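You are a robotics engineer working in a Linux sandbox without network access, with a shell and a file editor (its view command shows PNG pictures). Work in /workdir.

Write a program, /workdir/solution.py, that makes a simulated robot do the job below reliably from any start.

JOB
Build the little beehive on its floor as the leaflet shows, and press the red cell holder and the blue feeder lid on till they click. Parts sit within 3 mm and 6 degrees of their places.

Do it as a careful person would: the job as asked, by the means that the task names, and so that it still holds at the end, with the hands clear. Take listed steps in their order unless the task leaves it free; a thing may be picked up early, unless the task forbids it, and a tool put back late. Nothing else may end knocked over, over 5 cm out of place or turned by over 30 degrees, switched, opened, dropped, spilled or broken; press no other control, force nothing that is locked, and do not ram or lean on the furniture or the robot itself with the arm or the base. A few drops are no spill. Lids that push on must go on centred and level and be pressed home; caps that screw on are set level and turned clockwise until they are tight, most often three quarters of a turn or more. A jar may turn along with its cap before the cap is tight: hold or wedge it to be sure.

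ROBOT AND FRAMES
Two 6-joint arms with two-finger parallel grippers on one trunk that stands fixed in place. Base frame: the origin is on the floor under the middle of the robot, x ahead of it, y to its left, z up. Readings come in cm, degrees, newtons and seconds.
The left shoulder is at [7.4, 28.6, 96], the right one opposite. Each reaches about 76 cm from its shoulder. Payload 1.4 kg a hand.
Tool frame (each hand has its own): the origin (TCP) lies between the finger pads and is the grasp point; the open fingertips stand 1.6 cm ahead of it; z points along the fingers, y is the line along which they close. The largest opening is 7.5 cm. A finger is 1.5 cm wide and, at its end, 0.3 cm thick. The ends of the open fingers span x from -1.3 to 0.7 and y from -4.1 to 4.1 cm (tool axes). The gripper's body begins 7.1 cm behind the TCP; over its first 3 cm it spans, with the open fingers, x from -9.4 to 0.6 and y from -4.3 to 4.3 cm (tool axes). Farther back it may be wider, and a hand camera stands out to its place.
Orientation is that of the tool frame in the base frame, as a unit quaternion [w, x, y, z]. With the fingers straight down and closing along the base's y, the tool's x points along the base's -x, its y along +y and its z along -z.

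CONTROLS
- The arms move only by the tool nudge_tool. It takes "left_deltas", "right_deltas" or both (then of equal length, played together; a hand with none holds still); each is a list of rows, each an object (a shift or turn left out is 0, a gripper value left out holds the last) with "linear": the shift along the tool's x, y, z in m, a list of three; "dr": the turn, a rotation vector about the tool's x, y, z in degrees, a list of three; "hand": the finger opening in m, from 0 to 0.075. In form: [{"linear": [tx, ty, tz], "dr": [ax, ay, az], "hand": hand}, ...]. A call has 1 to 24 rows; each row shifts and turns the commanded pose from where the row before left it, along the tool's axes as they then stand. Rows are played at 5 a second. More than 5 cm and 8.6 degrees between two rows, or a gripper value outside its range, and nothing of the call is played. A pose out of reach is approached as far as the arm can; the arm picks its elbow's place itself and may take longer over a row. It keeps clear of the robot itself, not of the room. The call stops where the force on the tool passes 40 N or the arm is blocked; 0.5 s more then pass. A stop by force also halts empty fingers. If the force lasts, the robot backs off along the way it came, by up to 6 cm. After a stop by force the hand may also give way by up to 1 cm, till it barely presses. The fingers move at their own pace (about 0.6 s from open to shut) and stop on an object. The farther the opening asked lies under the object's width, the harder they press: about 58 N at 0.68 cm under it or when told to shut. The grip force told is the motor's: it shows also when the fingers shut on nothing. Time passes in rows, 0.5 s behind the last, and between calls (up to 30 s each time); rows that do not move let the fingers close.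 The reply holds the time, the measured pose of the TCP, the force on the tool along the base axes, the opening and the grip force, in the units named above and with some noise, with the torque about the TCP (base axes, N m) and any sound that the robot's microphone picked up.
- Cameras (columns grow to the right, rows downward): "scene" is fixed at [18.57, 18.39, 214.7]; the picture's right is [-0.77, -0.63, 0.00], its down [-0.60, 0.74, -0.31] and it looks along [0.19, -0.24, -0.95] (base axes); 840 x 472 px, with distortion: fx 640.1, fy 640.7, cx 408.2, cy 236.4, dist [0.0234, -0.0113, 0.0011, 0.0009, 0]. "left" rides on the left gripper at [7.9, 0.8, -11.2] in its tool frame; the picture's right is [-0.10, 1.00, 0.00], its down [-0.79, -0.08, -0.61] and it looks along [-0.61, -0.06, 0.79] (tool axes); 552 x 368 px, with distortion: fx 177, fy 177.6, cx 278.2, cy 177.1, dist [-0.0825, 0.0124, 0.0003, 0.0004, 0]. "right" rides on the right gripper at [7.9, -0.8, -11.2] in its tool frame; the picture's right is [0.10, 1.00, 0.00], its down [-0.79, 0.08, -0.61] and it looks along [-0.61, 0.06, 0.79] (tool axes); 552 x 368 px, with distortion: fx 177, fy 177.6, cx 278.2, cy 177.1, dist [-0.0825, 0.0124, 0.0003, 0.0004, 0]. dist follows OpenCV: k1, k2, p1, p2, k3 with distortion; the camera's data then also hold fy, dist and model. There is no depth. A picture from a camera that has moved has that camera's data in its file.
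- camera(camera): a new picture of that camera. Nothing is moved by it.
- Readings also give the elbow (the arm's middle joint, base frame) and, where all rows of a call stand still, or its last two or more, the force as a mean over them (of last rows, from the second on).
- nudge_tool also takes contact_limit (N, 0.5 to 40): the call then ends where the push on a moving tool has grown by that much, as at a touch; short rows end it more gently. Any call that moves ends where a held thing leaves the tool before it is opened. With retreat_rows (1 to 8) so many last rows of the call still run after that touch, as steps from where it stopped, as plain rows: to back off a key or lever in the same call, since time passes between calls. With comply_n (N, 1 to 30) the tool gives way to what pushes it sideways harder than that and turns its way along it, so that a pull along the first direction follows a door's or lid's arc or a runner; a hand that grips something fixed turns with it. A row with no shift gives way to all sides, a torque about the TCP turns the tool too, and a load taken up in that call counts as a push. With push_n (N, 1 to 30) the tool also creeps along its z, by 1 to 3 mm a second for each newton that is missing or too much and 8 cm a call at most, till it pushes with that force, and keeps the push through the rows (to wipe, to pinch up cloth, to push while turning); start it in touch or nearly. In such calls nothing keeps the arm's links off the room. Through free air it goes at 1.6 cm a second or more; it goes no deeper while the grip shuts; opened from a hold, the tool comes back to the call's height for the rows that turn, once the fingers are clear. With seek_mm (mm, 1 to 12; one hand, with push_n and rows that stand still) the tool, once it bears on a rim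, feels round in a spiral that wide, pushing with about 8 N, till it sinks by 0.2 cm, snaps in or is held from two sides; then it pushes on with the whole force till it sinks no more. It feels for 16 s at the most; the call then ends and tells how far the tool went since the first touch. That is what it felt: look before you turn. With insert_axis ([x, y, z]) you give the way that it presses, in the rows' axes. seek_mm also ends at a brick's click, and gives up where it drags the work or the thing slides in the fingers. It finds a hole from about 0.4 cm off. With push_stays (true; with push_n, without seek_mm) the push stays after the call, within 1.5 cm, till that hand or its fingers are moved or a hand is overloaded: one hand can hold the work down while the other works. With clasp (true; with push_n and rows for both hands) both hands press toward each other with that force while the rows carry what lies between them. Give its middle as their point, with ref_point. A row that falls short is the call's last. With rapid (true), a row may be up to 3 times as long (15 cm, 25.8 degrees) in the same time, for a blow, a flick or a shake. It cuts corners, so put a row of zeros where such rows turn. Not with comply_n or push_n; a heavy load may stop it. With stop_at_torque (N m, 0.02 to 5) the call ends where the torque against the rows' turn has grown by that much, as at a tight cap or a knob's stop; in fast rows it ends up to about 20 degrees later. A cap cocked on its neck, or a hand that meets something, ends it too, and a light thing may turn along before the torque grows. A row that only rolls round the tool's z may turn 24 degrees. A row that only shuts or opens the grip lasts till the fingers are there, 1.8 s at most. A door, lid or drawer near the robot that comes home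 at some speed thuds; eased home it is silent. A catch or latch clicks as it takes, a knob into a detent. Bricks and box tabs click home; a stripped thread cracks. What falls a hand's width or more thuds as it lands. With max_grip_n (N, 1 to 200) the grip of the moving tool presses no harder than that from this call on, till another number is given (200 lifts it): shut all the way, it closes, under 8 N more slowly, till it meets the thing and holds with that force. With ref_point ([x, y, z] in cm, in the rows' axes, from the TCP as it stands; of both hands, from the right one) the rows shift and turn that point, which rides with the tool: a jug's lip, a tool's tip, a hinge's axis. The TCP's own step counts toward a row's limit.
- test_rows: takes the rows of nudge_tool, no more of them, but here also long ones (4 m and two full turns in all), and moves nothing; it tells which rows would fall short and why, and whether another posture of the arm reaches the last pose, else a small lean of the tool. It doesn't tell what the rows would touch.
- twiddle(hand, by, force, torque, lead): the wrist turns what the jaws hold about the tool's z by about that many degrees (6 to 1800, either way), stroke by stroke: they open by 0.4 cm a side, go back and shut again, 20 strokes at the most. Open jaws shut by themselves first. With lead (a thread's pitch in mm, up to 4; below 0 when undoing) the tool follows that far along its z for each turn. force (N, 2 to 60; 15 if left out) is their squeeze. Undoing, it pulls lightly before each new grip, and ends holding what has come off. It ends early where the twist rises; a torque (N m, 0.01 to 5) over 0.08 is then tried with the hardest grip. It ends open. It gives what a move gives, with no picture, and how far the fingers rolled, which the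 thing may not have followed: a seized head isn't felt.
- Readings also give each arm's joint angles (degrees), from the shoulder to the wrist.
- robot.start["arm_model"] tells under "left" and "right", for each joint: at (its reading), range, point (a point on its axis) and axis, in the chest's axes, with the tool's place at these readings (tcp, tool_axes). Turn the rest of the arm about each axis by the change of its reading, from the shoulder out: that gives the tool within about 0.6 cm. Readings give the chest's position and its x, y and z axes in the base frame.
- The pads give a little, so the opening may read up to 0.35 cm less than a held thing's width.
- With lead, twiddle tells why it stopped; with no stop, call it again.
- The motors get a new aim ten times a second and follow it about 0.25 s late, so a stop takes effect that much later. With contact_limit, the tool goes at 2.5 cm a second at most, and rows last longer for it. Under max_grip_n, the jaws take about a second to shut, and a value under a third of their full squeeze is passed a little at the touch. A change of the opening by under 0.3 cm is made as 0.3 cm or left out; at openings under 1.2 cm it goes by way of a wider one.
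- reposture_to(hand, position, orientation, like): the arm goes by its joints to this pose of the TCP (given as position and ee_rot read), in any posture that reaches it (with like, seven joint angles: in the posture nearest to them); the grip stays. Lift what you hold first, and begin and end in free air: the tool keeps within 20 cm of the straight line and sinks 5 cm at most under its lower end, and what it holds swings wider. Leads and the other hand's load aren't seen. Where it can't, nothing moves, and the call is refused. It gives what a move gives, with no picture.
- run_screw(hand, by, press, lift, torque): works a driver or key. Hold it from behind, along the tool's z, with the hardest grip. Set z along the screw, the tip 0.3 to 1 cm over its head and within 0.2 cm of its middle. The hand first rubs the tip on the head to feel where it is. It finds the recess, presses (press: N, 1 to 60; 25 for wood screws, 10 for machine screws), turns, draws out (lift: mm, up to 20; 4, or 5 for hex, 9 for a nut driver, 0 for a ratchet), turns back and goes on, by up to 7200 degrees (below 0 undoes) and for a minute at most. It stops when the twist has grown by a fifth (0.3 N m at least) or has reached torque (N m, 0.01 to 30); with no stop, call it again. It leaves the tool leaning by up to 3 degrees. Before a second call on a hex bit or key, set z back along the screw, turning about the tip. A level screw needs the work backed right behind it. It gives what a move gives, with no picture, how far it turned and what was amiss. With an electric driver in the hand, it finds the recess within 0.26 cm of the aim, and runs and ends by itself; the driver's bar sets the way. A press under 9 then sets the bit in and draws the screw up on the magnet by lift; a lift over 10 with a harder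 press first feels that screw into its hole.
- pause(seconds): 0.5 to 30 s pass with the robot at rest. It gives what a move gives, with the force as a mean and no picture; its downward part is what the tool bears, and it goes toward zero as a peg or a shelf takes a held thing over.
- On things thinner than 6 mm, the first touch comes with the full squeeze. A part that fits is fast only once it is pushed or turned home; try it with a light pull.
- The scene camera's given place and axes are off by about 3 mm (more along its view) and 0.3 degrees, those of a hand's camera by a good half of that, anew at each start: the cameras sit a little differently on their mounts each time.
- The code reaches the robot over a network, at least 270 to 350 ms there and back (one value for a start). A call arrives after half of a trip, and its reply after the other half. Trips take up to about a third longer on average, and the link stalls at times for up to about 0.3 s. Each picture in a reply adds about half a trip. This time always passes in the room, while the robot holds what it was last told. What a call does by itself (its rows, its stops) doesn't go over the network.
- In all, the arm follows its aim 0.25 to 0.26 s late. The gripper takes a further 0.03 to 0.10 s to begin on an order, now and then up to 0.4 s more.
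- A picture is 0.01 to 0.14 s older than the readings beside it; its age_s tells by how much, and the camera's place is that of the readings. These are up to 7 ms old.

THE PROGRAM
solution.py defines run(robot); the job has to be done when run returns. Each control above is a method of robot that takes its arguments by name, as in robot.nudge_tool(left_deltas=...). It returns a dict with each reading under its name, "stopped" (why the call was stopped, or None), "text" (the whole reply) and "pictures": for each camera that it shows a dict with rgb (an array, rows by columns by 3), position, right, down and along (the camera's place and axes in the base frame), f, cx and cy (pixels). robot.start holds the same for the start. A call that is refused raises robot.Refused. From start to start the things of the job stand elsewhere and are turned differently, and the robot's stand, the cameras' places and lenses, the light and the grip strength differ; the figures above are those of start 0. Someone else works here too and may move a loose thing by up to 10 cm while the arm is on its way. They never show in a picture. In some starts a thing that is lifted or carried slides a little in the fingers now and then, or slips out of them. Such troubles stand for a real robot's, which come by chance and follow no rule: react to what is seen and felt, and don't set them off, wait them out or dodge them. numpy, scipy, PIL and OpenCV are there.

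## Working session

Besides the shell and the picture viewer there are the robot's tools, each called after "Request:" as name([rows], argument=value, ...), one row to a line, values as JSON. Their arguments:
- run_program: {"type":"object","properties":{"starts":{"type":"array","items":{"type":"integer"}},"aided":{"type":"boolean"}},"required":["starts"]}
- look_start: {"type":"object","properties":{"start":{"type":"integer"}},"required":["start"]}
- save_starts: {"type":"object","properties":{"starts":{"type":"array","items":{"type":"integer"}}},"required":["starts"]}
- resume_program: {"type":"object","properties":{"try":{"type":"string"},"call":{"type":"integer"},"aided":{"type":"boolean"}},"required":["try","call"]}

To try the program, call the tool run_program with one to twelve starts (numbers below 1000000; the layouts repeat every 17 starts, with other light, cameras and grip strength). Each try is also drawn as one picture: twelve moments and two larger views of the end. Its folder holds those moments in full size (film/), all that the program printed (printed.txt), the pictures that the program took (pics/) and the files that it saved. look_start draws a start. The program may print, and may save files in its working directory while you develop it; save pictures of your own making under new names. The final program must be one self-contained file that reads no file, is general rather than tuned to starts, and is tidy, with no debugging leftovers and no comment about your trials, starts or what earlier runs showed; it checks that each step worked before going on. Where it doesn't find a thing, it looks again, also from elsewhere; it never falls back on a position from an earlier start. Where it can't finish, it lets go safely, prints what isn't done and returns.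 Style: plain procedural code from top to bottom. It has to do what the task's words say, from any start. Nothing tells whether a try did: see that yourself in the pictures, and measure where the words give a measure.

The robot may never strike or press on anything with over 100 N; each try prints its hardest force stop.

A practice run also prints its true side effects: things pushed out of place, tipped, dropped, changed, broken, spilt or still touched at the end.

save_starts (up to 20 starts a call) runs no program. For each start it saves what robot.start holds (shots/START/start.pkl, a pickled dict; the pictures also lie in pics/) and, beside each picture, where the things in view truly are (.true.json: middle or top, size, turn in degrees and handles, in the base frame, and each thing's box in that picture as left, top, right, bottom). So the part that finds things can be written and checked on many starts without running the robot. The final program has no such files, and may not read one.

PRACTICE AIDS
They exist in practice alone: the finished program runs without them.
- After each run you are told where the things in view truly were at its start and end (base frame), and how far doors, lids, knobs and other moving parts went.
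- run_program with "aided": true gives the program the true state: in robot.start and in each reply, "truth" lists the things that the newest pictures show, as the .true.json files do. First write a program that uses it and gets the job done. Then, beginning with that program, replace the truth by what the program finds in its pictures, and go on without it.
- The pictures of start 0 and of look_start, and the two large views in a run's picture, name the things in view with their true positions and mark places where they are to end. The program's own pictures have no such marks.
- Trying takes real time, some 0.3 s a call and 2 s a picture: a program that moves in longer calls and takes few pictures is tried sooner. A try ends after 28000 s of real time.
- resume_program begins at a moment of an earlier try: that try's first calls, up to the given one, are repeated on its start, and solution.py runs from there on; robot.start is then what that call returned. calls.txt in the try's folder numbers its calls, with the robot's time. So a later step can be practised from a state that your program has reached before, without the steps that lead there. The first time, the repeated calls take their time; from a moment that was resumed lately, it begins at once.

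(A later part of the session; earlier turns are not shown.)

```bash
cd /workdir; cat src/g_find.py src/h_plan.py
```

```text
# ------------------------------------------------------------------------------------------------------ finding things
# A tint is (log red/green, log blue/green, log brightness), less that of the table. A colour runs from shade to light.

COLOURS = {"table": ((0.0, 0.0, -0.7), (0.0, 0.0, 0.2)), "grey": ((0.14, -0.16, -0.5), (0.11, -0.09, 0.5)),
           "pine": ((0.36, -0.56, 0.1), (0.17, -0.26, 0.38)), "brown": ((0.52, -0.95, -1.2), (0.33, -0.42, -0.1)),
           "dark": ((0.55, -0.6, -1.8), (0.36, -0.25, -0.4)), "yellow": ((0.33, -1.3, -0.8), (0.19, -0.6, 0.25)),
           "sage": ((0.03, -0.43, -1.0), (0.04, -0.3, 0.25)), "green": ((-0.66, -0.7, -1.1), (-0.3, -0.42, 0.0)),
           "red": ((1.05, -0.2, -0.7), (0.55, -0.08, 0.05)), "blue": ((-0.38, 0.26, -0.6), (-0.13, 0.11, 0.15))}
PAINT = {"floor": ["brown"], "grille": ["grey"], "block": ["yellow"], "box": ["sage"], "dummy": ["dark"],
         "crown": ["pine"], "holder": ["red"], "dish": ["grey"], "cup": ["green"], "lid": ["blue"], "roof": ["grey"],
         "leaflet": ["grey"], "sheet": ["grey", "pine"], "stand": ["pine", "brown", "dark", "yellow"], **dict.fromkeys(FRAMES, ["pine"])}
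TABLE_TINT = {}
CELLS = corners(np.arange(10, 100), np.arange(-70, 70), (TABLE,))   # the table's plane, centimetre by centimetre
GROUND = {"bare": np.zeros(len(CELLS), bool), "seen": np.zeros(len(CELLS), bool)}


def tint_of(colours):
    logs = np.log(np.maximum(colours, 0) + 10)
    return np.stack([logs[..., 0] - logs[..., 1], logs[..., 2] - logs[..., 1], logs.mean(axis=-1)], axis=-1)


def values_at(image, pixels):
    rows, columns = image.shape[:2]
    return image[np.clip(np.rint(pixels[..., 1]).astype(int), 0, rows - 1),
                 np.clip(np.rint(pixels[..., 0]).astype(int), 0, columns - 1)]


def learn_table_tint(view):
    """Takes the commonest bluish tint in the middle of the work area as the table's."""
    points = corners(np.arange(35, 70), np.arange(-40, 40), (TABLE,))
    pixels, inside = project(view, points)
    tints = tint_of(values_at(view["soft"], pixels[inside & ~robot_hides(view["camera"], points)]))
    blueness = tints[:, 1] - tints[:, 0]
    tint = np.median(tints[blueness >= np.percentile(blueness, 75)], axis=0)
    TABLE_TINT[view["camera"]] = np.median(tints[np.argsort(length((tints - tint)[:, :2]))[:len(tints) // 3]], axis=0)


def shares_of(view, colours):
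    """For colours in a view: the share of each of COLOURS."""
    tints = (tint_of(colours) - TABLE_TINT[view["camera"]]).astype(np.float32)
    likely = []
    for ends in np.array(list(COLOURS.values()), np.float32):
        width = 0.035 + 0.1 * length(ends.mean(axis=0)[:2])
        scale = np.array([width, width, 0.3], np.float32)
        away, run = (tints - ends[0]) / scale, (ends[1] - ends[0]) / scale
        away -= np.clip(away @ run / (run @ run), 0, 1)[..., None] * run
        likely.append((1 + np.sum(away * away, axis=-1) / 6) ** -4.5 / width ** 1.5)
    return np.stack(likely, axis=-1) / (sum(likely) + 0.15)[..., None]


def colour_shares(view):
    if "shares" not in view:
        view["shares"] = shares_of(view, view["soft"])
    return view["shares"]


def map_ground(view):
    """Notes which cells the view shows, and where it shows the bare table."""
    pixels, inside = project(view, CELLS)
    seen = inside & ~robot_hides(view["camera"], CELLS) & ~things_hide(view["camera"], CELLS, things())
    GROUND["seen"] |= seen
    GROUND["bare"] |= seen & (values_at(colour_shares(view), pixels)[:, 0] > 0.6)
    solid = cv2.morphologyEx(GROUND["bare"].reshape(90, -1).astype(np.uint8), cv2.MORPH_OPEN, np.ones((3, 3)))
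    patches = cv2.connectedComponents(cv2.dilate(solid, np.ones((9, 9))))[1][solid > 0]
    GROUND["outline"] = ConvexHull(CELLS[solid.ravel() > 0][patches == np.bincount(patches).argmax(), :2]).equations


def off_table(points):
    """How far the points lie outside the part of the table that has been seen; below zero inside."""
    return np.max(points[..., :2] @ GROUND["outline"][:, :2].T + GROUND["outline"][:, 2], axis=-1)


def points_inside(shape):
    points = RANDOM.uniform(shape["low"], shape["high"], (3000, 3))
    return points[depth_outside(shape, points) < -0.05][:120]


SOLIDS = {name: points_inside(shape) for name, shape in SHAPES.items()}


def paint_of(name):
    return np.isin(list(COLOURS), PAINT[name]).astype(np.float32)


def family(name):
    return [other for other in things() if name in lineage(other)]


def top_samples(name):
    """Points on top of a thing and of what it carries, with their paints, and pairs of low and high points just beside
    it. They are given in the base's axes, from the point on the table under its origin."""
    members = family(name)
    extent = np.vstack([carried(where(member), SHAPES[member]["points"]) for member in members])[:, :2]
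    across, along = (np.arange(low - 1.5, high + 1.5, 0.25) for low, high in zip(extent.min(axis=0), extent.max(axis=0)))
    grid = corners(across, along, (TABLE,))
    sky = where(name)[:3, 3] + 5000 * UP
    hits = np.array([first_hit(SHAPES[member], into(where(member), sky), into(where(member), grid)) for member in members])
    height = np.maximum((sky[2] - TABLE) * (1 - hits.min(axis=0)), 0).astype(np.float32).reshape(len(across), -1)
    near, far = (cv2.dilate(height, cv2.getStructuringElement(cv2.MORPH_ELLIPSE, (size, size))) for size in (5, 7))
    core = RANDOM.permutation(np.flatnonzero(cv2.erode(height, np.ones((3, 3))) > 0))[:60]
    ring = RANDOM.permutation(np.flatnonzero(~binary_fill_holes(near) & (far > 0)))[:40]
    grid -= (*where(name)[:2, 3], TABLE)
    heights = height.ravel()[core] * (RANDOM.uniform(0.2, 1, len(core)) if name == "box" else 1)
    return (grid[core] + np.outer(heights, UP), np.array([paint_of(members[i]) for i in hits.argmin(axis=0)[core]]),
            np.array([grid[ring], grid[ring] + np.outer(far.ravel()[ring], UP)]))


def open_pixels(view, names):
    """A map of where the picture shows neither the robot nor these things."""
    fx, fy, cx, cy, *distortion = view["lens"]
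    rows, columns = view["image"].shape[:2]
    pixels = corners(np.arange(1.5, rows, 4), np.arange(1.5, columns, 4), (0,))[:, None, 1::-1].copy()
    rays = cv2.undistortPoints(pixels, np.array([[fx, 0, cx], [0, fy, cy], [0, 0, 1]]), np.array(distortion, float))
    eye = where(view["camera"])
    rays = np.c_[rays[:, 0], np.ones(len(rays))] @ eye[:3, :3].T
    points = eye[:3, 3] + rays * np.minimum((eye[2, 3] - TABLE) / np.maximum(-rays[:, 2], 1e-6), 400)[:, None]
    hidden = robot_hides(view["camera"], points) | things_hide(view["camera"], points, names)
    return ~cv2.resize(hidden.reshape(len(np.arange(1.5, rows, 4)), -1).astype(np.uint8), (columns, rows)).astype(bool)


def colour_match(view, shown, samples, places):
    """For each place (x, y, turn): how well the colours on and beside the thing fit, and what share of it shows."""
    core, paints, ring = samples
    points, count = np.vstack([core, *ring]), len(core)
    flat = (points[:, :2] @ (1, 1j)) * np.exp(1j * np.radians(places[:, 2:])) + places[:, :2] @ [[1], [1j]]
    pixels, inside = project(view, np.dstack([flat.real, flat.imag, 0 * flat.real + points[:, 2] + TABLE]))
    seen, shares = inside & values_at(shown, pixels), values_at(colour_shares(view), pixels)
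    on = np.sum(np.sum(shares[:, :count] * paints, axis=-1) * seen[:, :count], axis=1) / (seen[:, :count].sum(axis=1) + 1)
    beside = 0.7 * shares[:, count:] @ paints.mean(axis=0) + 0.3 * (1 - shares[:, count:, 0])
    beside = np.where(seen[:, count:], beside, 0.15).reshape(len(places), 2, -1)
    return on - beside.min(axis=1).mean(axis=1), seen[:, :count].mean(axis=1)


def joint_match(views, shown, samples, places):
    """The colour match over several views; what shows only a little counts for less."""
    match, share = np.transpose([colour_match(*pair, samples, places) for pair in zip(views, shown)], (1, 0, 2))
    return np.sum(match * share, axis=0) / np.maximum(share.sum(axis=0), 0.7)


def candidates(views, shown, name, samples):
    """The places (x, y, turn) on the table that the colours speak for, for a thing that lies as it does now."""
    size = length(SHAPES[name]["high"] - SHAPES[name]["low"])
    spacing = min(0.5 + size / 12, 2.5)
    span = 1 if is_round(name) else 180 if is_upright(name) and name not in ("floor", "crown") else 360
    if name == "leaflet":
        places = corners(np.arange(50, 100, spacing), np.arange(-40, 25, spacing), (-100, -90, -80))
    else:
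        places = corners(np.arange(12, 95, spacing), np.arange(-62, 56, spacing), np.arange(0, span, 22.5))
        places = places[off_table(places) < 3 - size / 5]
    few = samples[0][:16], samples[1][:16], samples[2][:, :6]
    places = places[np.argsort(-joint_match(views, shown, few, places))[:800]]
    for noise in (0.5, 0.4, 0.3, 0.2, 0.1):
        places = places[np.argsort(-joint_match(views, shown, samples, places))[:100]]
        steps = RANDOM.normal(size=(7, len(places), 3)) * (spacing, spacing, 110 * spacing / size) * noise
        places = np.vstack([places, *(places + steps)])
    scores = joint_match(views, shown, samples, places)
    chosen = []
    for place in places[np.argsort(-scores)[:np.sum(scores > max(0.1, 0.6 * scores.max()))]]:
        if len(chosen) < 3 and all(length((place - other)[:2]) > 2 or abs(wrapped(place[2] - other[2], span)) > 12
                                   for other in chosen):
            chosen.append(place)
    return chosen + [place + 180 * UP for place in chosen[:1] if span == 360]


def is_upright(name):
    return tilt_of(where(name)) < 10


def is_round(name):
    return name in PARTS and PARTS[name]["round"] and is_upright(name)


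def table_spread(name, shift, turn):
    """The spread of a thing that rests on the table."""
    if not is_upright(name):
        return np.array([shift] * 3 + [turn / 2] * 3)
    return np.array([shift, shift, 1e-3, 1e-3, 1e-3, 1e-3 if is_round(name) else turn])


def overall(fit, names=None):
    """The share of these bodies' edge points that a fit has matched."""
    counts, shares = np.transpose([fit[name] for name in names or fit])
    return counts @ shares / (counts.sum() + 4)


def search(views, name, rest):
    """Looks all over the table for a thing that lies as in the pose rest. Returns a score and the best pose."""
    rest = shifted(*-rest[:2, 3]) @ rest
    put(name, rest)
    members, samples = family(name), top_samples(name)
    shown = [open_pixels(view, [other for other in things() if other not in members]) for view in views]
    best = 0.0, rest
    for x, y, turn in candidates(views, shown, name, samples):
        put(name, shifted(x, y) @ turned(z=turn) @ rest)
        for share in (1.0, 0.4):
            lock_on(views, members, name, table_spread(name, 0.6 * share, 5 * share))
        fit = refine(views, members, {name: table_spread(name, 0.5, 4)}, {name: where(name)})
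        place = np.array([[*where(name)[:2, 3], yaw_of(where(name) @ inverse(rest))]])
        score = joint_match(views, shown, samples, place)[0] * overall(fit)
        best = max(best, (score, where(name)), key=lambda pair: pair[0])
    return best


def aim_by_colour(view, hand):
    """Turns a hand about its camera till the known things and the bare table show in their colours."""
    loose = [name for name in things() if WORLD[name]["parent"] is None]
    samples = [top_samples(name) for name in loose]
    ground = CELLS[RANDOM.permutation(np.flatnonzero(GROUND["bare"] & (np.abs(CELLS[:, 1]) < 50)))[:400]]
    points = np.vstack([ground] + [core + (*where(name)[:2, 3], TABLE) for name, (core, _, _) in zip(loose, samples)])
    paints = np.vstack([np.tile(np.eye(len(COLOURS))[0], (len(ground), 1))] + [sample[1] for sample in samples])
    keep = ~things_hide(view["camera"], points + 0.1 * UP, things())
    eye, shown = where(view["camera"]), open_pixels(view, [])
    local, paints = into(eye, points[keep]), paints[keep]
    turns = np.zeros((1, 3))
    for noise, count in ((3.5, 1500), (1.0, 30), (0.4, 30)):
        turns = (turns[:, None] + RANDOM.normal(size=(len(turns), count, 3)) * noise).reshape(-1, 3)
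        pixels, inside = project(view, carried(eye, local @ Rotation.from_rotvec(turns, degrees=True).as_matrix()))
        match = np.sum(values_at(colour_shares(view), pixels) * paints, axis=-1)
        scores = np.where(inside & values_at(shown, pixels), match, 0.55).mean(axis=1)
        turns = turns[np.argsort(-scores)[:15]]
    put(hand, eye @ turned(*turns[0]) @ inverse(WORLD[view["camera"]]["pose"]))


# ----------------------------------------------------------------------------------------------------------- planning
# Choices are weighed by costs; BARRED or more means that it can't be done.

BARRED = 100.0
REST = {"left": np.array([15.0, -32, 110, 78, 0, 0]), "right": np.array([-15.0, -32, 110, 78, 0, 0])}
TRUNK = make_shape([(-20, 9, -36, 36, 0, 95), (-20, 12, -14, 14, 95, 160)], spacing=20)


def skin(hulls, spacing):
    """Points all over these convex pieces."""
    points = []
    for face in np.vstack([hull["faces"] for hull in hulls]):
        count = int(np.ceil(length(face - np.roll(face, 1, axis=0)).max() / spacing))
        points += [(i, j, count - i - j) @ face / count for i in range(count + 1) for j in range(count + 1 - i)]
    points = np.array(points)
    spread = np.unique(np.round(points / spacing), axis=0, return_index=True)[1]
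    return np.vstack([points[spread]] + [hull["corners"] for hull in hulls])


FINGER_SKIN = np.vstack([skin(FINGER_HULLS[:1], 0.5), skin(FINGER_HULLS[1:], 1.2)])
PALM_SKIN = skin(PALM_HULLS + CAMERA_HULLS, 2.0)
HAND_SKIN = skin(PALM_HULLS + CAMERA_HULLS, 4.0)
LINK_SKINS = {index: skin([LINK_HULLS[index]], 7.0) for index in (2, 3)}
HAND_MARGINS = np.r_[np.tile(0.07 * (1.6 - FINGER_SKIN[:, 2]), 2), np.full(len(PALM_SKIN), 1.0)]


def hand_points(opening):
    finger = FINGER_SKIN + (0, opening / 2, 0)
    return np.vstack([finger, finger * (1, -1, 1), PALM_SKIN])


def outside_bounds(shape, points):
    return length(np.maximum(np.maximum(shape["low"] - points, points - shape["high"]), 0))


def hand_room(tool, opening, names):
    """The least room, up to 1 cm, that the hand has beyond its margins."""
    points = carried(tool, hand_points(opening))
    room = min(1.0, np.min(points[:, 2] - HAND_MARGINS) - TABLE + 0.1)
    for name in names:
        local = into(where(name), points)
        near = outside_bounds(SHAPES[name], local) < HAND_MARGINS + room
        if near.any():
            room = min(room, np.min(depth_outside(SHAPES[name], local[near]) - HAND_MARGINS[near]))
    return room


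def crowding(tool, opening, names):
    """The cost of a hand's nearness to these things."""
    room = hand_room(tool, opening, names)
    return BARRED if room < -0.15 else 8 * max(0.3 - room, 0)


def strain(hand, tools):
    """The cost of tool poses for the arm's joints."""
    joints = joints_for(hand, tools)
    room = np.minimum(joints - JOINT_LOW, JOINT_HIGH - joints)
    room[..., 2] = np.minimum(joints[..., 2] - JOINT_LOW[2], 3 * (JOINT_HIGH[2] - joints[..., 2]) - 30)
    tight = np.maximum(1 - room / (40, 40, 60, 18, 70, 35), 0)
    return tight ** 2 @ (3, 3, 6, 2, 3, 3) + BARRED * (room < (5, 5, 13, 3, 8, 6)).any(axis=-1)


def grasp_strain(hand, name, frames):
    """The cost of holding a part at these poses and lifting it, for each of its turns and grasps."""
    part = PARTS[name]
    tools = frames[..., None, None, :, :] @ part["turns"][:, None] @ part["grasps"]
    lifted = strain(hand, shifted(z=max(part["lift"], 2.5) + 2) @ tools)
    return strain(hand, tools) + np.where(lifted < BARRED, lifted / 2, lifted) + part["costs"]


def rough_cost(name, starts, goals):
    """The cost of taking a part from start to goal poses in one grasp, whatever stands in the way."""
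    return np.min([(0.6 * grasp_strain(hand, name, starts).min(axis=-2) + grasp_strain(hand, name, goals).min(axis=-2))
                   .min(axis=-1) for hand in HANDS], axis=0)


def others_than(name):
    return [other for other in things() if name not in lineage(other)]


def plan_grasp(name, goal):
    """The best hand, grasp and opening to take a part from where it is to the goal; None if there is none."""
    part, ends = PARTS[name], (where(name), goal)
    costs = np.array([[grasp_strain(hand, name, end) for hand in HANDS] for end in ends])
    openings = {}
    while True:
        totals = 0.6 * costs[0].min(axis=1) + costs[1].min(axis=1)
        side, index = np.unravel_index(totals.argmin(), totals.shape)
        if totals[side, index] >= BARRED / 2:
            return None
        keys = [(end, costs[end, side, :, index].argmin(), index) for end in (0, 1)]
        width = part["widths"][index]
        if all(key in openings for key in keys):
            return {"cost": totals[side, index], "hand": HANDS[side], "opening": openings[keys[0]], "width": width,
                    "grasp": part["turns"][keys[0][1]] @ part["grasps"][index]}
        end, turn, _ = key = next(key for key in keys if key not in openings)
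        tool = ends[end] @ part["turns"][turn] @ part["grasps"][index]
        if end == 0:
            cost, openings[key] = min((crowding(tool, opening, things()) + max(width + 2.4 - opening, 0), opening)
                                      for opening in np.minimum(width + np.array([2.4, 1.6, 1.0]), 7.5))
        else:
            cost, openings[key] = crowding(tool, width + 0.6, others_than(name)), None
        costs[end, :, turn, index] += cost


def footprint(name, margin):
    low, high = SHAPES[name]["low"] - margin, SHAPES[name]["high"] + margin
    return corners(*(np.linspace(low[i], high[i], int((high[i] - low[i]) / 1.5) + 2) for i in (0, 1)), (0.5,))


def table_poses(xs, ys, turns):
    return np.array([shifted(x, y, TABLE) @ turned(z=turn) for x, y, turn in corners(xs, ys, turns)])


def spread_over(frames, points):
    return np.einsum("nij,mj->nmi", frames[:, :3, :3], points) + frames[:, None, :3, 3]


def gaps_to(name, frame, points):
    """How near each set of points comes to a thing at that pose."""
    return outside_bounds(SHAPES[name], into(frame, points)).min(axis=-1)


def on_free_table(points):
    """Whether each set of points lies on the table, and where nothing unknown stands."""
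    known = GROUND["bare"].copy()
    for name in things():
        known |= outside_bounds(SHAPES[name], into(where(name), CELLS)) < 2.5 + SHAPES[name]["high"][2] / 3
    known = cv2.morphologyEx(known.reshape(90, -1).astype(np.uint8), cv2.MORPH_CLOSE, np.ones((2, 2)))
    return (values_at(known, (points[..., :2] - CELLS[0, :2])[..., ::-1]) & (off_table(points) < -0.5)).all(axis=-1)


def site_points(sites):
    """The table that the hive needs at these poses of its floor."""
    return spread_over(sites, np.vstack([footprint("floor", 0.3), footprint("roof", 0.3)]))


def choose_site():
    """Where the hive is best built, and the small parts that lie in the way there."""
    sites = np.vstack([where("floor")[None], table_poses(np.arange(32, 60, 2), np.arange(-18, 15, 2), range(0, 360, 15))])
    points, costs, in_way = site_points(sites), np.r_[0, np.full(len(sites) - 1, 4.0)], {}
    for name in others_than("floor"):
        gaps = gaps_to(name, where(name), points)
        if name in SMALL:
            in_way[name] = gaps < 1.5
            costs += np.where(in_way[name], 2.5, 0.3 * np.maximum(4 - gaps, 0))
        elif WORLD[name]["parent"] is None:
            costs += np.where(gaps < 1, BARRED, 0.6 * np.maximum(4 - gaps, 0))
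    costs[1:] += BARRED * ~on_free_table(points[1:])
    order = np.r_[0, 1 + np.flatnonzero(costs[1:] < BARRED)]
    costs[order[1:]] += rough_cost("floor", sites[0], sites[order[1:]])
    for name in ("grille", "block", "box", FRAMES[0], FRAMES[2], "dummy", "crown", "lid", "roof"):
        seats = sites[order] @ seat_in_hive(name)
        at_seat = np.min([grasp_strain(hand, name, seats).min(axis=(1, 2)) for hand in HANDS], axis=0)
        direct = rough_cost(name, where(name), seats) if name in WORLD else at_seat
        costs[order] += np.minimum(direct, at_seat + 9) * (1.7 if name in IN_STAND else 1)
    best = order[costs[order].argmin()]
    return sites[best], [name for name in in_way if in_way[name][best]]


def choose_spot(name, site):
    """A free pose on the table, off the hive's site, that a part can be put at and taken on from; None for none."""
    spots = table_poses(np.arange(22, 62, 2.5), np.arange(-45, 46, 2.5), [0] if is_round(name) else range(0, 180, 30))
    points = spread_over(spots, footprint(name, 0.3))
    gaps = np.min([gaps_to(other, where(other), points) for other in others_than(name)]
                  + [gaps_to(other, site, points) - 1 for other in ("floor", "roof")], axis=0)
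    free = (gaps > 1.5) & on_free_table(points)
    spots, seat = spots[free], site @ seat_in_hive(name)
    costs = rough_cost(name, where(name), spots) + rough_cost(name, spots, seat) + 0.5 * np.maximum(7 - gaps[free], 0)
    return next((spots[i] for i in np.argsort(costs)[:15] if costs[i] < BARRED / 2 and plan_grasp(name, spots[i])), None)


def other_hand(hand):
    return HANDS[hand == "left"]


def held_by(hand):
    return [name for name in things() if hand in lineage(name)]


def way_cost(hand, postures, other_hulls):
    """For each posture: the cost of coming near to things, the table, the trunk and the other arm."""
    tool = inverse(where(hand))
    load = [carried(tool @ where(name), SHAPES[name]["points"][::1 + len(SHAPES[name]["points"]) // 90])
            for name in held_by(hand)]
    own = np.vstack([HAND_SKIN, corners((-1, 0.7), np.array([-0.5, 0.5]) * ARMS[hand]["opening"], (-3, 1.6))] + load)
    points = spread_over(np.array([true_tool(hand, joints) for joints in postures]), own)
    frames = np.array([joint_frames(hand, joints) for joints in postures])
    whole = np.hstack([points] + [spread_over(frames[:, index], part) for index, part in LINK_SKINS.items()])
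    gaps = [gaps_to(name, where(name), whole) for name in things() if hand not in lineage(name)]
    gaps.append(depth_outside(TRUNK, points.reshape(-1, 3)).reshape(len(postures), -1).min(axis=1))
    for hull, frame in other_hulls:
        gaps.append((into(frame, whole) @ hull["planes"][:, :3].T + hull["planes"][:, 3]).max(axis=2).min(axis=1) - 1.5)
    gaps, height = np.min(gaps, axis=0), points[..., 2].min(axis=1) - TABLE
    return np.maximum(3.5 - gaps, 0) ** 2 + 20 * (np.minimum(gaps, height) < 0.5) + np.maximum(11 - height, 0) / 5


def postures_along(hand, corners_of_way, shift, turn):
    """Postures along straight joint moves, no more than about a shift and a turn of the tool apart."""
    postures = []
    for first, second in zip(corners_of_way, corners_of_way[1:]):
        tools = [tool_at(hand, joints) for joints in np.linspace(first, second, 7)]
        steps = np.array([step_between(*pair) for pair in zip(tools, tools[1:])])
        count = 6 * max(length(steps[:, :3]).max() / shift, length(steps[:, 3:]).max() / turn)
        postures += list(np.linspace(first, second, int(np.ceil(count)) + 1)[1:])
    return postures


def plan_way(hand, goal):
    """The corners of the clearest way, in joint angles, from the arm's posture to the goal."""
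    start, hulls = ARMS[hand]["joints"], robot_hulls(other_hand(hand))
    best = np.inf, None
    for first, second, drawn_in in sorted(itertools.product((0, 12, 28), (0, 12, 28), (0, 0.45)), key=sum):
        vias = [np.clip(end + rise * np.array([0, -1, 0, 1, 0, 0]), JOINT_LOW + 3, JOINT_HIGH - 3)
                for end, rise in ((start, first), (goal, second))]
        vias[1:1] = [(1 - drawn_in) * (vias[0] + vias[1]) / 2 + drawn_in * REST[hand]] if drawn_in else []
        effort = (first + second + 60 * drawn_in) / 20
        if effort < best[0]:
            way = [start, *vias, goal]
            cost = effort + way_cost(hand, postures_along(hand, way, 3, 12) + [goal], hulls).sum()
            best = min(best, (cost, way), key=lambda pair: pair[0])
    return best[1]


def assume(hand, joints):
    ARMS[hand]["joints"] = joints
    put(hand, true_tool(hand, joints))


def plan_watch(worker, name, drop):
    """The posture from which the other hand's camera best sees a part in the worker's hand come down by drop."""
    hand, now = other_hand(worker), {side: ARMS[side]["joints"] for side in HANDS}
    hulls = robot_hulls(worker)
    assume(worker, joints_to_read(worker, shifted(z=-drop) @ where(worker)))
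    hulls += robot_hulls(worker)
    low, high = SHAPES[name]["low"], SHAPES[name]["high"]
    points = carried(where(name), corners(*np.linspace(low, high, 4).T))
    target, best_range = points.mean(axis=0), 19 + 0.35 * length(high - low)
    options = corners(np.arange(-180, 180, 15), (25, 40, 55, 70), (-80, -40, 0, 40, 80))
    sights = np.array([tool_pose(target, *option) for option in options])
    ranges = np.repeat(best_range + np.array([0, 4, 9, 16]), len(options))
    sights = np.tile(sights, (4, 1, 1))
    tools = sights @ turned(y=6) @ shifted(*-WORLD[hand + " camera"]["pose"][:3, 3])
    tools[:, :3, 3] -= ranges[:, None] * sights[:, :3, 2]
    alike = sights[:, :3, 2] @ unit(target - where(worker + " camera")[:3, 3])
    costs = strain(hand, tools) / 2 + (ranges - best_range) / 4 + 4 * alike ** 2 + 6 * (sights[:, 2, 2] + 0.65) ** 2
    best = np.inf, REST[hand]
    for index in np.argsort(costs)[:150]:
        if costs[index] < min(best[0], BARRED / 2):
            joints = joints_to_read(hand, tools[index])
            assume(hand, joints)
            hidden = robot_hides(hand + " camera", points) | things_hide(hand + " camera", points, loose_things())
            cost = costs[index] + 8 * hidden.mean() + 3 * way_cost(hand, [joints], hulls)[0]
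            best = min(best, (cost, joints), key=lambda pair: pair[0])
    for side in HANDS:
        assume(side, now[side])
    return best[1]
```

```bash
cd /workdir; cat src/i_move.py src/j_look.py src/k_job.py
```

```text
# ------------------------------------------------------------------------------------------------------------- moving
# A joint's command leads its reading by a steady sag, and by the slack of friction in the way that it last moved.

SAG = np.array([0.0, -0.3, 0.2, -0.2, 0.0, 0.0])
SLACK = np.array([0.3, 1.3, 0.9, 0.6, 0.5, 0.65])
STIFFNESS = np.array([80.0, 80.0, 80.0, 40.0, 10.0, 10.0])      # N m per radian
JOINT_SETS = np.array(list(itertools.product((0, 1), repeat=6)))
TCP = np.zeros(3)


def take_readings(reply):
    for hand in HANDS:
        ARMS[hand]["opening"] = reply[hand + "_opening"]
        assume(hand, read_joints(reply, hand))


def play(robot, hand, commands, opening=None, **options):
    """Plays joint commands as rows. After a stop, the arm is told to stay where it has got to."""
    arm = ARMS[hand]
    tools = [tool_at(hand, joints) for joints in [arm["command"], *commands]]
    rows = [row_between(*pair) for pair in zip(tools, tools[1:])]
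    if opening is not None:
        rows[0]["hand"] = opening / 100
    for first in range(0, len(rows), 24):
        reply = robot.nudge_tool(**{hand + "_deltas": rows[first:first + 24]}, **options)
        take_readings(reply)
        if reply["stopped"]:
            arm["command"], arm["way"] = arm["joints"], np.zeros(6)
            take_readings(robot.reposture_to(hand=hand, position=reply[hand + "_position"],
                                             orientation=reply[hand + "_ee_rot"], like=reply[hand + "_joint angles"]))
            return reply
    arm["command"] = commands[-1]
    return reply


def set_grip(robot, hand, opening, force=200):
    play(robot, hand, [ARMS[hand]["command"]] * 3, min(opening, 7.5), max_grip_n=force)


def travel(robot, hand, goal, opening=None):
    """Takes the arm briskly to a posture, clear of everything. Returns whether it got there unhindered."""
    arm, goal = ARMS[hand], np.clip(goal, JOINT_LOW + (2, 2, 10, 2, 2, 2), JOINT_HIGH - 2)
    if np.abs(goal - arm["joints"]).max() < 4 and opening is None:
        return True
    way = plan_way(hand, goal)
    last = next((corner for corner in way[::-1] if np.abs(goal - corner).max() > 1), way[0])
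    way = [arm["command"]] + way[1:-1] + [goal + arm["sag"] + arm["slack"] * np.clip((goal - last) / 3, -0.6, 0.6)]
    fine = postures_along(hand, way, 0.75, 1.45) + [way[-1]]
    steps = sorted({0, 2, *range(6, len(fine), 5), *(len(fine) - back for back in (1, 2, 3, 5))} & set(range(len(fine))))
    arm["way"] = np.zeros(6)
    return not play(robot, hand, [fine[step] for step in steps] + [way[-1]], opening)["stopped"]


def creep(robot, hand, change, free=True):
    """Moves the joints slowly by change, taking up their slack first. In free air it learns the sag and the slack."""
    arm = ARMS[hand]
    before, way = arm["joints"], np.sign(change)
    turning = (way != 0) & (way != arm["way"])
    taut = np.where(turning, before + arm["sag"] + 0.92 * way * arm["slack"], arm["command"])
    arm["crossing"] = np.where(turning, arm["way"] != 0, arm["crossing"])
    arm["way"] = np.where(turning, way, arm["way"])
    end = np.clip(taut + change, JOINT_LOW + (0, 0, 6, 0, 0, 0), JOINT_HIGH)
    reply = play(robot, hand, postures_along(hand, [arm["command"], taut], 2.5, 5)
                 + postures_along(hand, [taut, end], 0.45, 1.5) + [end])
    if free and not reply["stopped"]:
        surprise = (end - arm["joints"] - arm["sag"] - way * arm["slack"]) * np.abs(way)
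        arm["slack"] = np.clip(arm["slack"] + way * surprise * arm["crossing"] / 2, SLACK / 4, SLACK * 3)
        arm["sag"] = np.clip(arm["sag"] + surprise * (1 - arm["crossing"] / 2), -4, 4)
    arm["crossing"] &= (arm["joints"] - before) * arm["way"] < 0.1


def steer(robot, hand, goal, point=TCP, free=True, twist=0.25):
    """One slow step toward a tool pose, judged at a point in the tool's axes. A joint that would have to turn back for
    a small gain is left alone."""
    arm, tool = ARMS[hand], where(hand)
    rates = jacobian(hand, arm["joints"])
    rates[:3] += np.cross(np.radians(rates[3:].T), tool[:3, :3] @ point).T
    rates /= np.array([0.03, 0.03, 0.12, 0.6, 0.6, twist])[:, None]
    miss = rates @ (joints_to_read(hand, goal) - arm["joints"])
    used = rates.T * JOINT_SETS[:, :, None]
    changes = np.linalg.solve(used @ used.transpose(0, 2, 1) + 0.01 * np.eye(6), (used @ miss)[..., None])[..., 0]
    doubts = np.where(np.sign(changes) == arm["way"], 0.03, 0.15) * JOINT_SETS * length(rates.T)
    best = np.argmin(length(np.hstack([changes @ rates.T - miss, doubts])))
    creep(robot, hand, changes[best] * JOINT_SETS[best], free)


def glide(robot, hand, goal, point=TCP, within=0.15, twist=0.25):
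    """Moves the hand slowly, and straight up or down, to a tool pose."""
    rise = goal[2, 3] - where(hand)[2, 3]
    for _ in range(int(abs(rise) / 2.5) + 3):
        rise = goal[2, 3] - where(hand)[2, 3]
        steer(robot, hand, shifted(z=np.clip(rise, -2.8, 2.8) - rise) @ goal, point, twist=twist)
        if length((carried(goal, point) - carried(where(hand), point)) * (1, 1, 0.4)) < within:
            return


def lift(robot, hand, height):
    """Raises the hand straight up: gently at first, and only as far as the arm reaches."""
    start = where(hand)
    heights = [rise for rise in np.linspace(0.8, height, int(height / 2.5) + 2)
               if strain(hand, shifted(z=rise) @ start) < BARRED] or [0.8]
    for rise in heights:
        steer(robot, hand, shifted(z=rise) @ start, free=rise > 1)


def bear_down(robot, hand, force):
    """Sets the arm to press straight down with about this force, in newtons, from where it stands."""
    arm = ARMS[hand]
    lead = -np.degrees(np.degrees(jacobian(hand, arm["joints"])[2]) / 100 * force / STIFFNESS)
    end = arm["joints"] + arm["sag"] + lead
    arm["way"] = np.zeros(6)
    return play(robot, hand, postures_along(hand, [arm["command"], end], 0.8, 2) + [end])


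def wake_arms(robot):
    """Takes the first readings, and sets the cameras where they are said to be."""
    pictures = robot.start["pictures"]
    take_readings(robot.start)
    put("scene camera", camera_pose(pictures["scene"]))
    for hand in HANDS:
        joints = ARMS[hand]["joints"]
        ARMS[hand].update(command=joints, sag=SAG, slack=SLACK, way=np.zeros(6), crossing=np.zeros(6, bool), seen_at=None)
        put(hand + " camera", where(hand) @ inverse(read_tool(robot.start, hand)) @ camera_pose(pictures[hand]), hand)


def feel_friction(robot, hand):
    """Rocks the joints a little, to learn their slack."""
    for way in (1, -1, 1):
        creep(robot, hand, way * np.array([2.0, -2.5, 2.5, -2.5, 3.0, 3.0]))


# ------------------------------------------------------------------------------------------------------------ looking

ERROR_SPREAD = np.array([0.5, 0.7, 0.7, 1.5, 1.5, 1.5, 0.3, 0.3, 0.3])
HAND_SPREAD = np.array([0.5, 0.5, 0.5, 1.2, 1.2, 1.2])
SURVEY = [(15, -32, 110, 78, 0, 0), (-22, -10, 92, 80, 0, 0), (-25, 22, 55, 84, 0, 0), (10, 10, 70, 82, 0, 0)]
SURE = {"leaflet": 0.2, "roof": 0.42, "crown": 0.3, "floor": 0.22, "stand": 0.3, "box": 0.35,
        "grille": 0.45, "dish": 0.42, "lid": 0.45, "block": 0.4, "holder": 0.45, "cup": 0.45}


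def take_views(robot, cameras):
    return [make_view(camera, robot.camera(camera=camera)["pictures"][camera]) for camera in cameras]


def learn_error(hand):
    """Makes the arm's error explain where the hand has been seen to be."""
    arm, seen = ARMS[hand], where(hand)
    for _ in range(2):
        tool = true_tool(hand, arm["joints"])
        miss = (step_between(tool, seen).reshape(2, 3) @ tool[:3, :3].T).ravel()
        rates = np.c_[jacobian(hand, arm["joints"] + arm["error"][:6]), np.eye(6)[:, :3]] * ERROR_SPREAD
        arm["error"] = arm["error"] + ERROR_SPREAD * np.linalg.lstsq(rates, miss, rcond=None)[0]
    arm["seen_at"] = arm["joints"]


def fit_views(views, spreads):
    """Fits the hands, the things on the table and, within these spreads, the things that are in doubt."""
    hands = sorted((hand for hand in HANDS if any(hand in view["camera"] for view in views)), key=held_by)
    names, doubts = others_than("leaflet"), {}
    for hand in hands:
        arm = ARMS[hand]
        moved = 99 if arm["seen_at"] is None else np.abs(arm["joints"] - arm["seen_at"]).max()
        doubts[hand] = HAND_SPREAD * min(0.2 + moved / 30, 1)
        for name in set(spreads) & set(held_by(hand)):
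            lock_on([view for view in views if hand in view["camera"]], family(name), name, spreads[name])
        for share in (1, 0.3) if moved > 15 else (1,):
            lock_on(views, names, hand, doubts[hand] * share)
    for name in spreads:
        if lineage(name)[-1] not in HANDS:
            lock_on(views, family(name), name, spreads[name])
    free = {name: table_spread(name, 0.15, 0.7) for name in names if WORLD[name]["parent"] is None}
    free.update({view["camera"]: np.full(6, 0.2) for view in views if "scene" in view["camera"]}, **doubts, **spreads)
    fit = refine(views, names, free, {name: WORLD[name]["pose"] for name in free})
    for hand in hands:
        learn_error(hand)
    return fit


def colour_seen(views, name):
    """How many of the points inside a thing the views should show, and in what share of them its colour shows."""
    points, matches = carried(where(name), SOLIDS[name]), []
    for view in views:
        pixels, inside = project(view, points)
        hiding = [other for other in things() if other != name]
        inside &= ~robot_hides(view["camera"], points) & ~things_hide(view["camera"], points, hiding)
        matches += list(shares_of(view, values_at(view["soft"], pixels[inside])) @ paint_of(name))
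    return len(matches), np.sum(matches) / max(1, len(matches))


def is_there(views, fit, name):
    """Whether the views show a thing where it is believed to be, or at least don't speak against it."""
    count, colour = colour_seen(views, name)
    return not (count > 12 and colour < 0.2 or fit[name][0] > 25 and fit[name][1] < 0.4)


def forget(name):
    for member in family(name):
        del WORLD[member]


def find(views, name):
    """Searches the views for a thing that stands on the table, and puts it where it fits best. Returns the score."""
    if name not in WORLD:
        put(name, shifted(z=TABLE))
        for member, place in COMES_WITH.get(name, {}).items():
            put(member, where(name) @ place, name)
    score, frame = search(views, name, where(name))
    put(name, frame)
    return score


def find_bearings(views):
    """From the first views: the table, the large things, and how the cameras sit on the hands and the hands point."""
    for view in views:
        learn_table_tint(view)
    map_ground(views[0])
    for name in SURE:
        if name not in SMALL and find(views[:1], name) < SURE[name]:
            forget(name)
    for hand, view in zip(HANDS, views[1:]):
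        camera = view["camera"]
        refine([view], [hand], {camera: np.array([0.15, 0.15, 0.2, 0.17, 0.17, 0.17])}, {camera: WORLD[camera]["pose"]})
        aim_by_colour(view, hand)


def survey(robot, names):
    """Looks for these things from one posture after another. Returns those that it hasn't found."""
    guesses = {}
    for posture in SURVEY:
        hands = [hand for hand in HANDS if not held_by(hand)]
        for hand in hands:
            travel(robot, hand, np.array(posture, float) * [1 if hand == "left" else -1, 1, 1, 1, 1, 1], 7.5)
        views = take_views(robot, ["scene"] + hands)
        if not TABLE_TINT:
            find_bearings(views)
        fit_views(views, {})
        for view in views:
            map_ground(view)
        for name in [name for name in names if name not in WORLD]:
            score = find(views, name)
            if score < SURE[name]:
                guesses[name] = max(guesses.get(name, (0, None)), (score, where(name)), key=lambda pair: pair[0])
                forget(name)
        if posture != SURVEY[0] and all(name in WORLD for name in names):
            break
    return [name for name in names if name not in WORLD]


# ---------------------------------------------------------------------------------------------------- picking, placing

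HOVER = 4.5


def slip_spread(name, scale):
    """The spread of a held part, in its own axes: it can shift and turn between the pads, and little across them."""
    across = np.abs(WORLD[name]["pose"][1, :3])
    spread = np.r_[0.25 - 0.19 * across, 0.8 + 1.7 * across] * scale
    spread[5] *= 1e-3 if PARTS[name]["round"] else 1
    return spread


def seat_spread(name, scale):
    return np.array([0.15, 0.15, 0.15, 1.5, 1.5, 1e-3 if PARTS[name]["round"] else 1.5]) * scale


def park(robot, hand):
    travel(robot, hand, REST[hand])


def pick(robot, name, plan):
    """Takes a part up. Returns whether it is in the hand."""
    hand, grasp, part = plan["hand"], plan["grasp"], PARTS[name]
    park(robot, other_hand(hand))
    travel(robot, hand, joints_to_read(hand, shifted(z=HOVER) @ where(name) @ grasp), plan["opening"])
    spread = table_spread(name, 0.5, 4) if WORLD[name]["parent"] is None else seat_spread(name, 1)
    for height, scale in ((2.6, 1), (0, 0.3)):
        views = take_views(robot, [hand])
        if not is_there(views, fit_views(views, {name: spread * scale}), name):
            return False
        glide(robot, hand, shifted(z=height) @ where(name) @ grasp, within=0.2, twist=0.6)
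    off = step_between(where(name) @ grasp, where(hand)) * (1, 0, 1, 0, 1, 0)
    set_grip(robot, hand, 0, part["grip"])
    if abs(ARMS[hand]["opening"] - plan["width"] + 0.1) > 0.5:
        set_grip(robot, hand, plan["opening"])
        lift(robot, hand, HOVER)
        return False
    put(name, where(hand) @ inverse(grasp @ stepped(off)), hand)
    lift(robot, hand, part["lift"] + 2.5)
    views = take_views(robot, [hand])
    fit_views(views, {name: slip_spread(name, 1)})
    return True


def nearest_turn(name, goal):
    """The goal, turned so that the part, which looks the same then, has the least turning left to do."""
    turn = yaw_of(inverse(goal) @ where(name))
    return goal @ turned(z=turn - wrapped(turn, 1e-3 if PARTS[name]["round"] else 360 / len(PARTS[name]["turns"])))


def tool_for(name, frame):
    """The pose of the tool that brings the part it holds to this pose."""
    return frame @ inverse(WORLD[name]["pose"])


def miss_of(name, goal):
    """How far a part is from its goal: sideways at the worst of its ends, in height, and in tilt."""
    step = step_between(nearest_turn(name, goal), where(name))
    return length(step[:2]) + np.radians(abs(step[5])) * SHAPES[name]["high"][:2].max(), step[2], length(step[3:5])


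def watch(robot, name, carrier, scale=0.4):
    """Looks with both hands' cameras at a held part and at what it is to go on."""
    spreads = {name: slip_spread(name, scale)}
    if carrier not in (None, "floor"):
        spreads[carrier] = seat_spread(carrier, 0.3) * (1, 1, 0.1, 0.1, 0.1, 0.5)
    views = take_views(robot, HANDS)
    return views, fit_views(views, spreads)


def sink(robot, hand, goal, point, twist):
    """Lowers the hand along the upright line through the goal till it bears on something or is well under the goal."""
    owed = 0.0
    while owed < 0.7 and where(hand)[2, 3] > goal[2, 3] - 0.5:
        height = where(hand)[2, 3]
        steer(robot, hand, shifted(z=height - 0.45 - goal[2, 3]) @ goal, point, free=False, twist=twist)
        went = height - where(hand)[2, 3]
        owed = owed + 0.45 - went if went < 0.2 else 0.0


def seat_part(robot, name):
    """Lines a held part up over its seat and lowers it in. Returns whether it has gone down."""
    part, hand = PARTS[name], WORLD[name]["parent"]
    carrier, twist = part["carrier"], 3.0 if part["round"] else 0.25

    def aim(height, offset=(0, 0)):
        return tool_for(name, shifted(*offset, height) @ nearest_turn(name, where(carrier) @ part["seat"]))

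    watch(robot, name, carrier, 1)
    if part["lift"] > part["depth"] + 1.5:
        glide(robot, hand, aim(part["lift"] + 0.8), WORLD[name]["pose"][:3, 3], twist=twist)
        watch(robot, name, carrier)
    for attempt in range(6):
        offset = RANDOM.normal(size=2) * 0.04 * attempt
        point = carried(WORLD[name]["pose"], part["key"])
        glide(robot, hand, aim(part["depth"] + 1.3, offset), point, twist=twist)
        for height in (0.9, 0.6, 0.45, 0.45, 0.45, 0.45):
            watch(robot, name, carrier)
            miss = miss_of(name, shifted(*offset) @ where(carrier) @ part["seat"])
            if height < 0.7 and miss[0] < 0.1:
                break
            glide(robot, hand, aim(part["depth"] + height, offset), point, within=0.08, twist=twist)
        sink(robot, hand, aim(0, offset), point, twist)
        watch(robot, name, carrier)
        if miss_of(name, where(carrier) @ part["seat"])[1] < part["home"]:
            return True
    return False


def press_home(robot, name):
    """Presses a held part down, harder and harder, till it clicks."""
    for force in (10, 17, 24, 30, 34):
        if "click" in bear_down(robot, WORLD[name]["parent"], force)["text"]:
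            return True
    return False


def let_go(robot, name, carrier):
    """Opens the hand as far as there is room, and lifts it off the part."""
    hand = WORLD[name]["parent"]
    bear_down(robot, hand, 0)
    put(name, where(name), carrier)
    width = ARMS[hand]["opening"]
    gap = next((gap for gap in (2.2, 1.4, 1.0) if hand_room(where(hand), width + gap, others_than(name)) > 0.15), 0.8)
    set_grip(robot, hand, width + gap)
    lift(robot, hand, HOVER)


def carry_over(robot, name, goal):
    """Carries a held part to above the goal, turned as suits the arm best."""
    part, hand = PARTS[name], WORLD[name]["parent"]
    tools, height = tool_for(name, goal @ part["turns"]), max(part["lift"], 2) + 2
    costs = strain(hand, tools) + strain(hand, shifted(z=height) @ tools) / 2
    costs += [crowding(tool, ARMS[hand]["opening"] + 0.6, others_than(name)) for tool in tools]
    travel(robot, hand, joints_to_read(hand, shifted(z=height) @ tools[costs.argmin()]))
    return height


def set_down(robot, name, spot):
    """Takes a part to a pose on the table. Returns whether it did."""
    plan = plan_grasp(name, spot)
    if not plan or not pick(robot, name, plan):
        return False
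    hand = plan["hand"]
    carry_over(robot, name, spot)
    fit_views(take_views(robot, [hand]), {name: slip_spread(name, 1)})
    goal = tool_for(name, nearest_turn(name, spot))
    glide(robot, hand, shifted(z=0.8) @ goal, within=0.4)
    sink(robot, hand, shifted(z=-0.5) @ goal, TCP, 1.0)
    let_go(robot, name, None)
    put(name, shifted(*where(name)[:2, 3], TABLE) @ turned(z=yaw_of(where(name))))
    fit_views(take_views(robot, [hand]), {name: table_spread(name, 0.3, 2)})
    return True


def build_in(robot, name):
    """Takes a part to its seat in the hive. Returns whether it sits there."""
    part = PARTS[name]
    carrier = part["carrier"]
    plan = plan_grasp(name, where(carrier) @ part["seat"])
    if not plan:
        spot = choose_spot(name, where("floor"))
        if spot is not None:
            set_down(robot, name, spot)
        return False
    if not pick(robot, name, plan):
        return False
    hand = plan["hand"]
    height = carry_over(robot, name, where(carrier) @ part["seat"])
    travel(robot, other_hand(hand), plan_watch(hand, name, height), 7.5)
    done = seat_part(robot, name) and (not part["clicks"] or press_home(robot, name))
    let_go(robot, name, carrier)
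    fit_views(take_views(robot, HANDS), {name: seat_spread(name, 1)})
    aside, above, tilt = miss_of(name, where(carrier) @ part["seat"])
    if done and aside < 0.4 and above < 0.25 and tilt < 4:
        seat = nearest_turn(name, where(carrier) @ part["seat"])
        put(name, seat @ stepped(step_between(seat, where(name)) * (1, 1, 0, 0, 0, 1)), carrier)
        return True
    return False


def run(robot):
    wake_arms(robot)
    survey(robot, list(SURE))
    for hand in HANDS:
        feel_friction(robot, hand)
    site, in_way = choose_site()
    for name in in_way:
        set_down(robot, name, choose_spot(name, site))
    if not np.allclose(site, where("floor"), atol=0.3):
        set_down(robot, "floor", site)
    for name in ORDER:
        if not any(build_in(robot, name) for _ in range(2)):
            print("not done:", name)
    for hand in HANDS:
        park(robot, hand)
```

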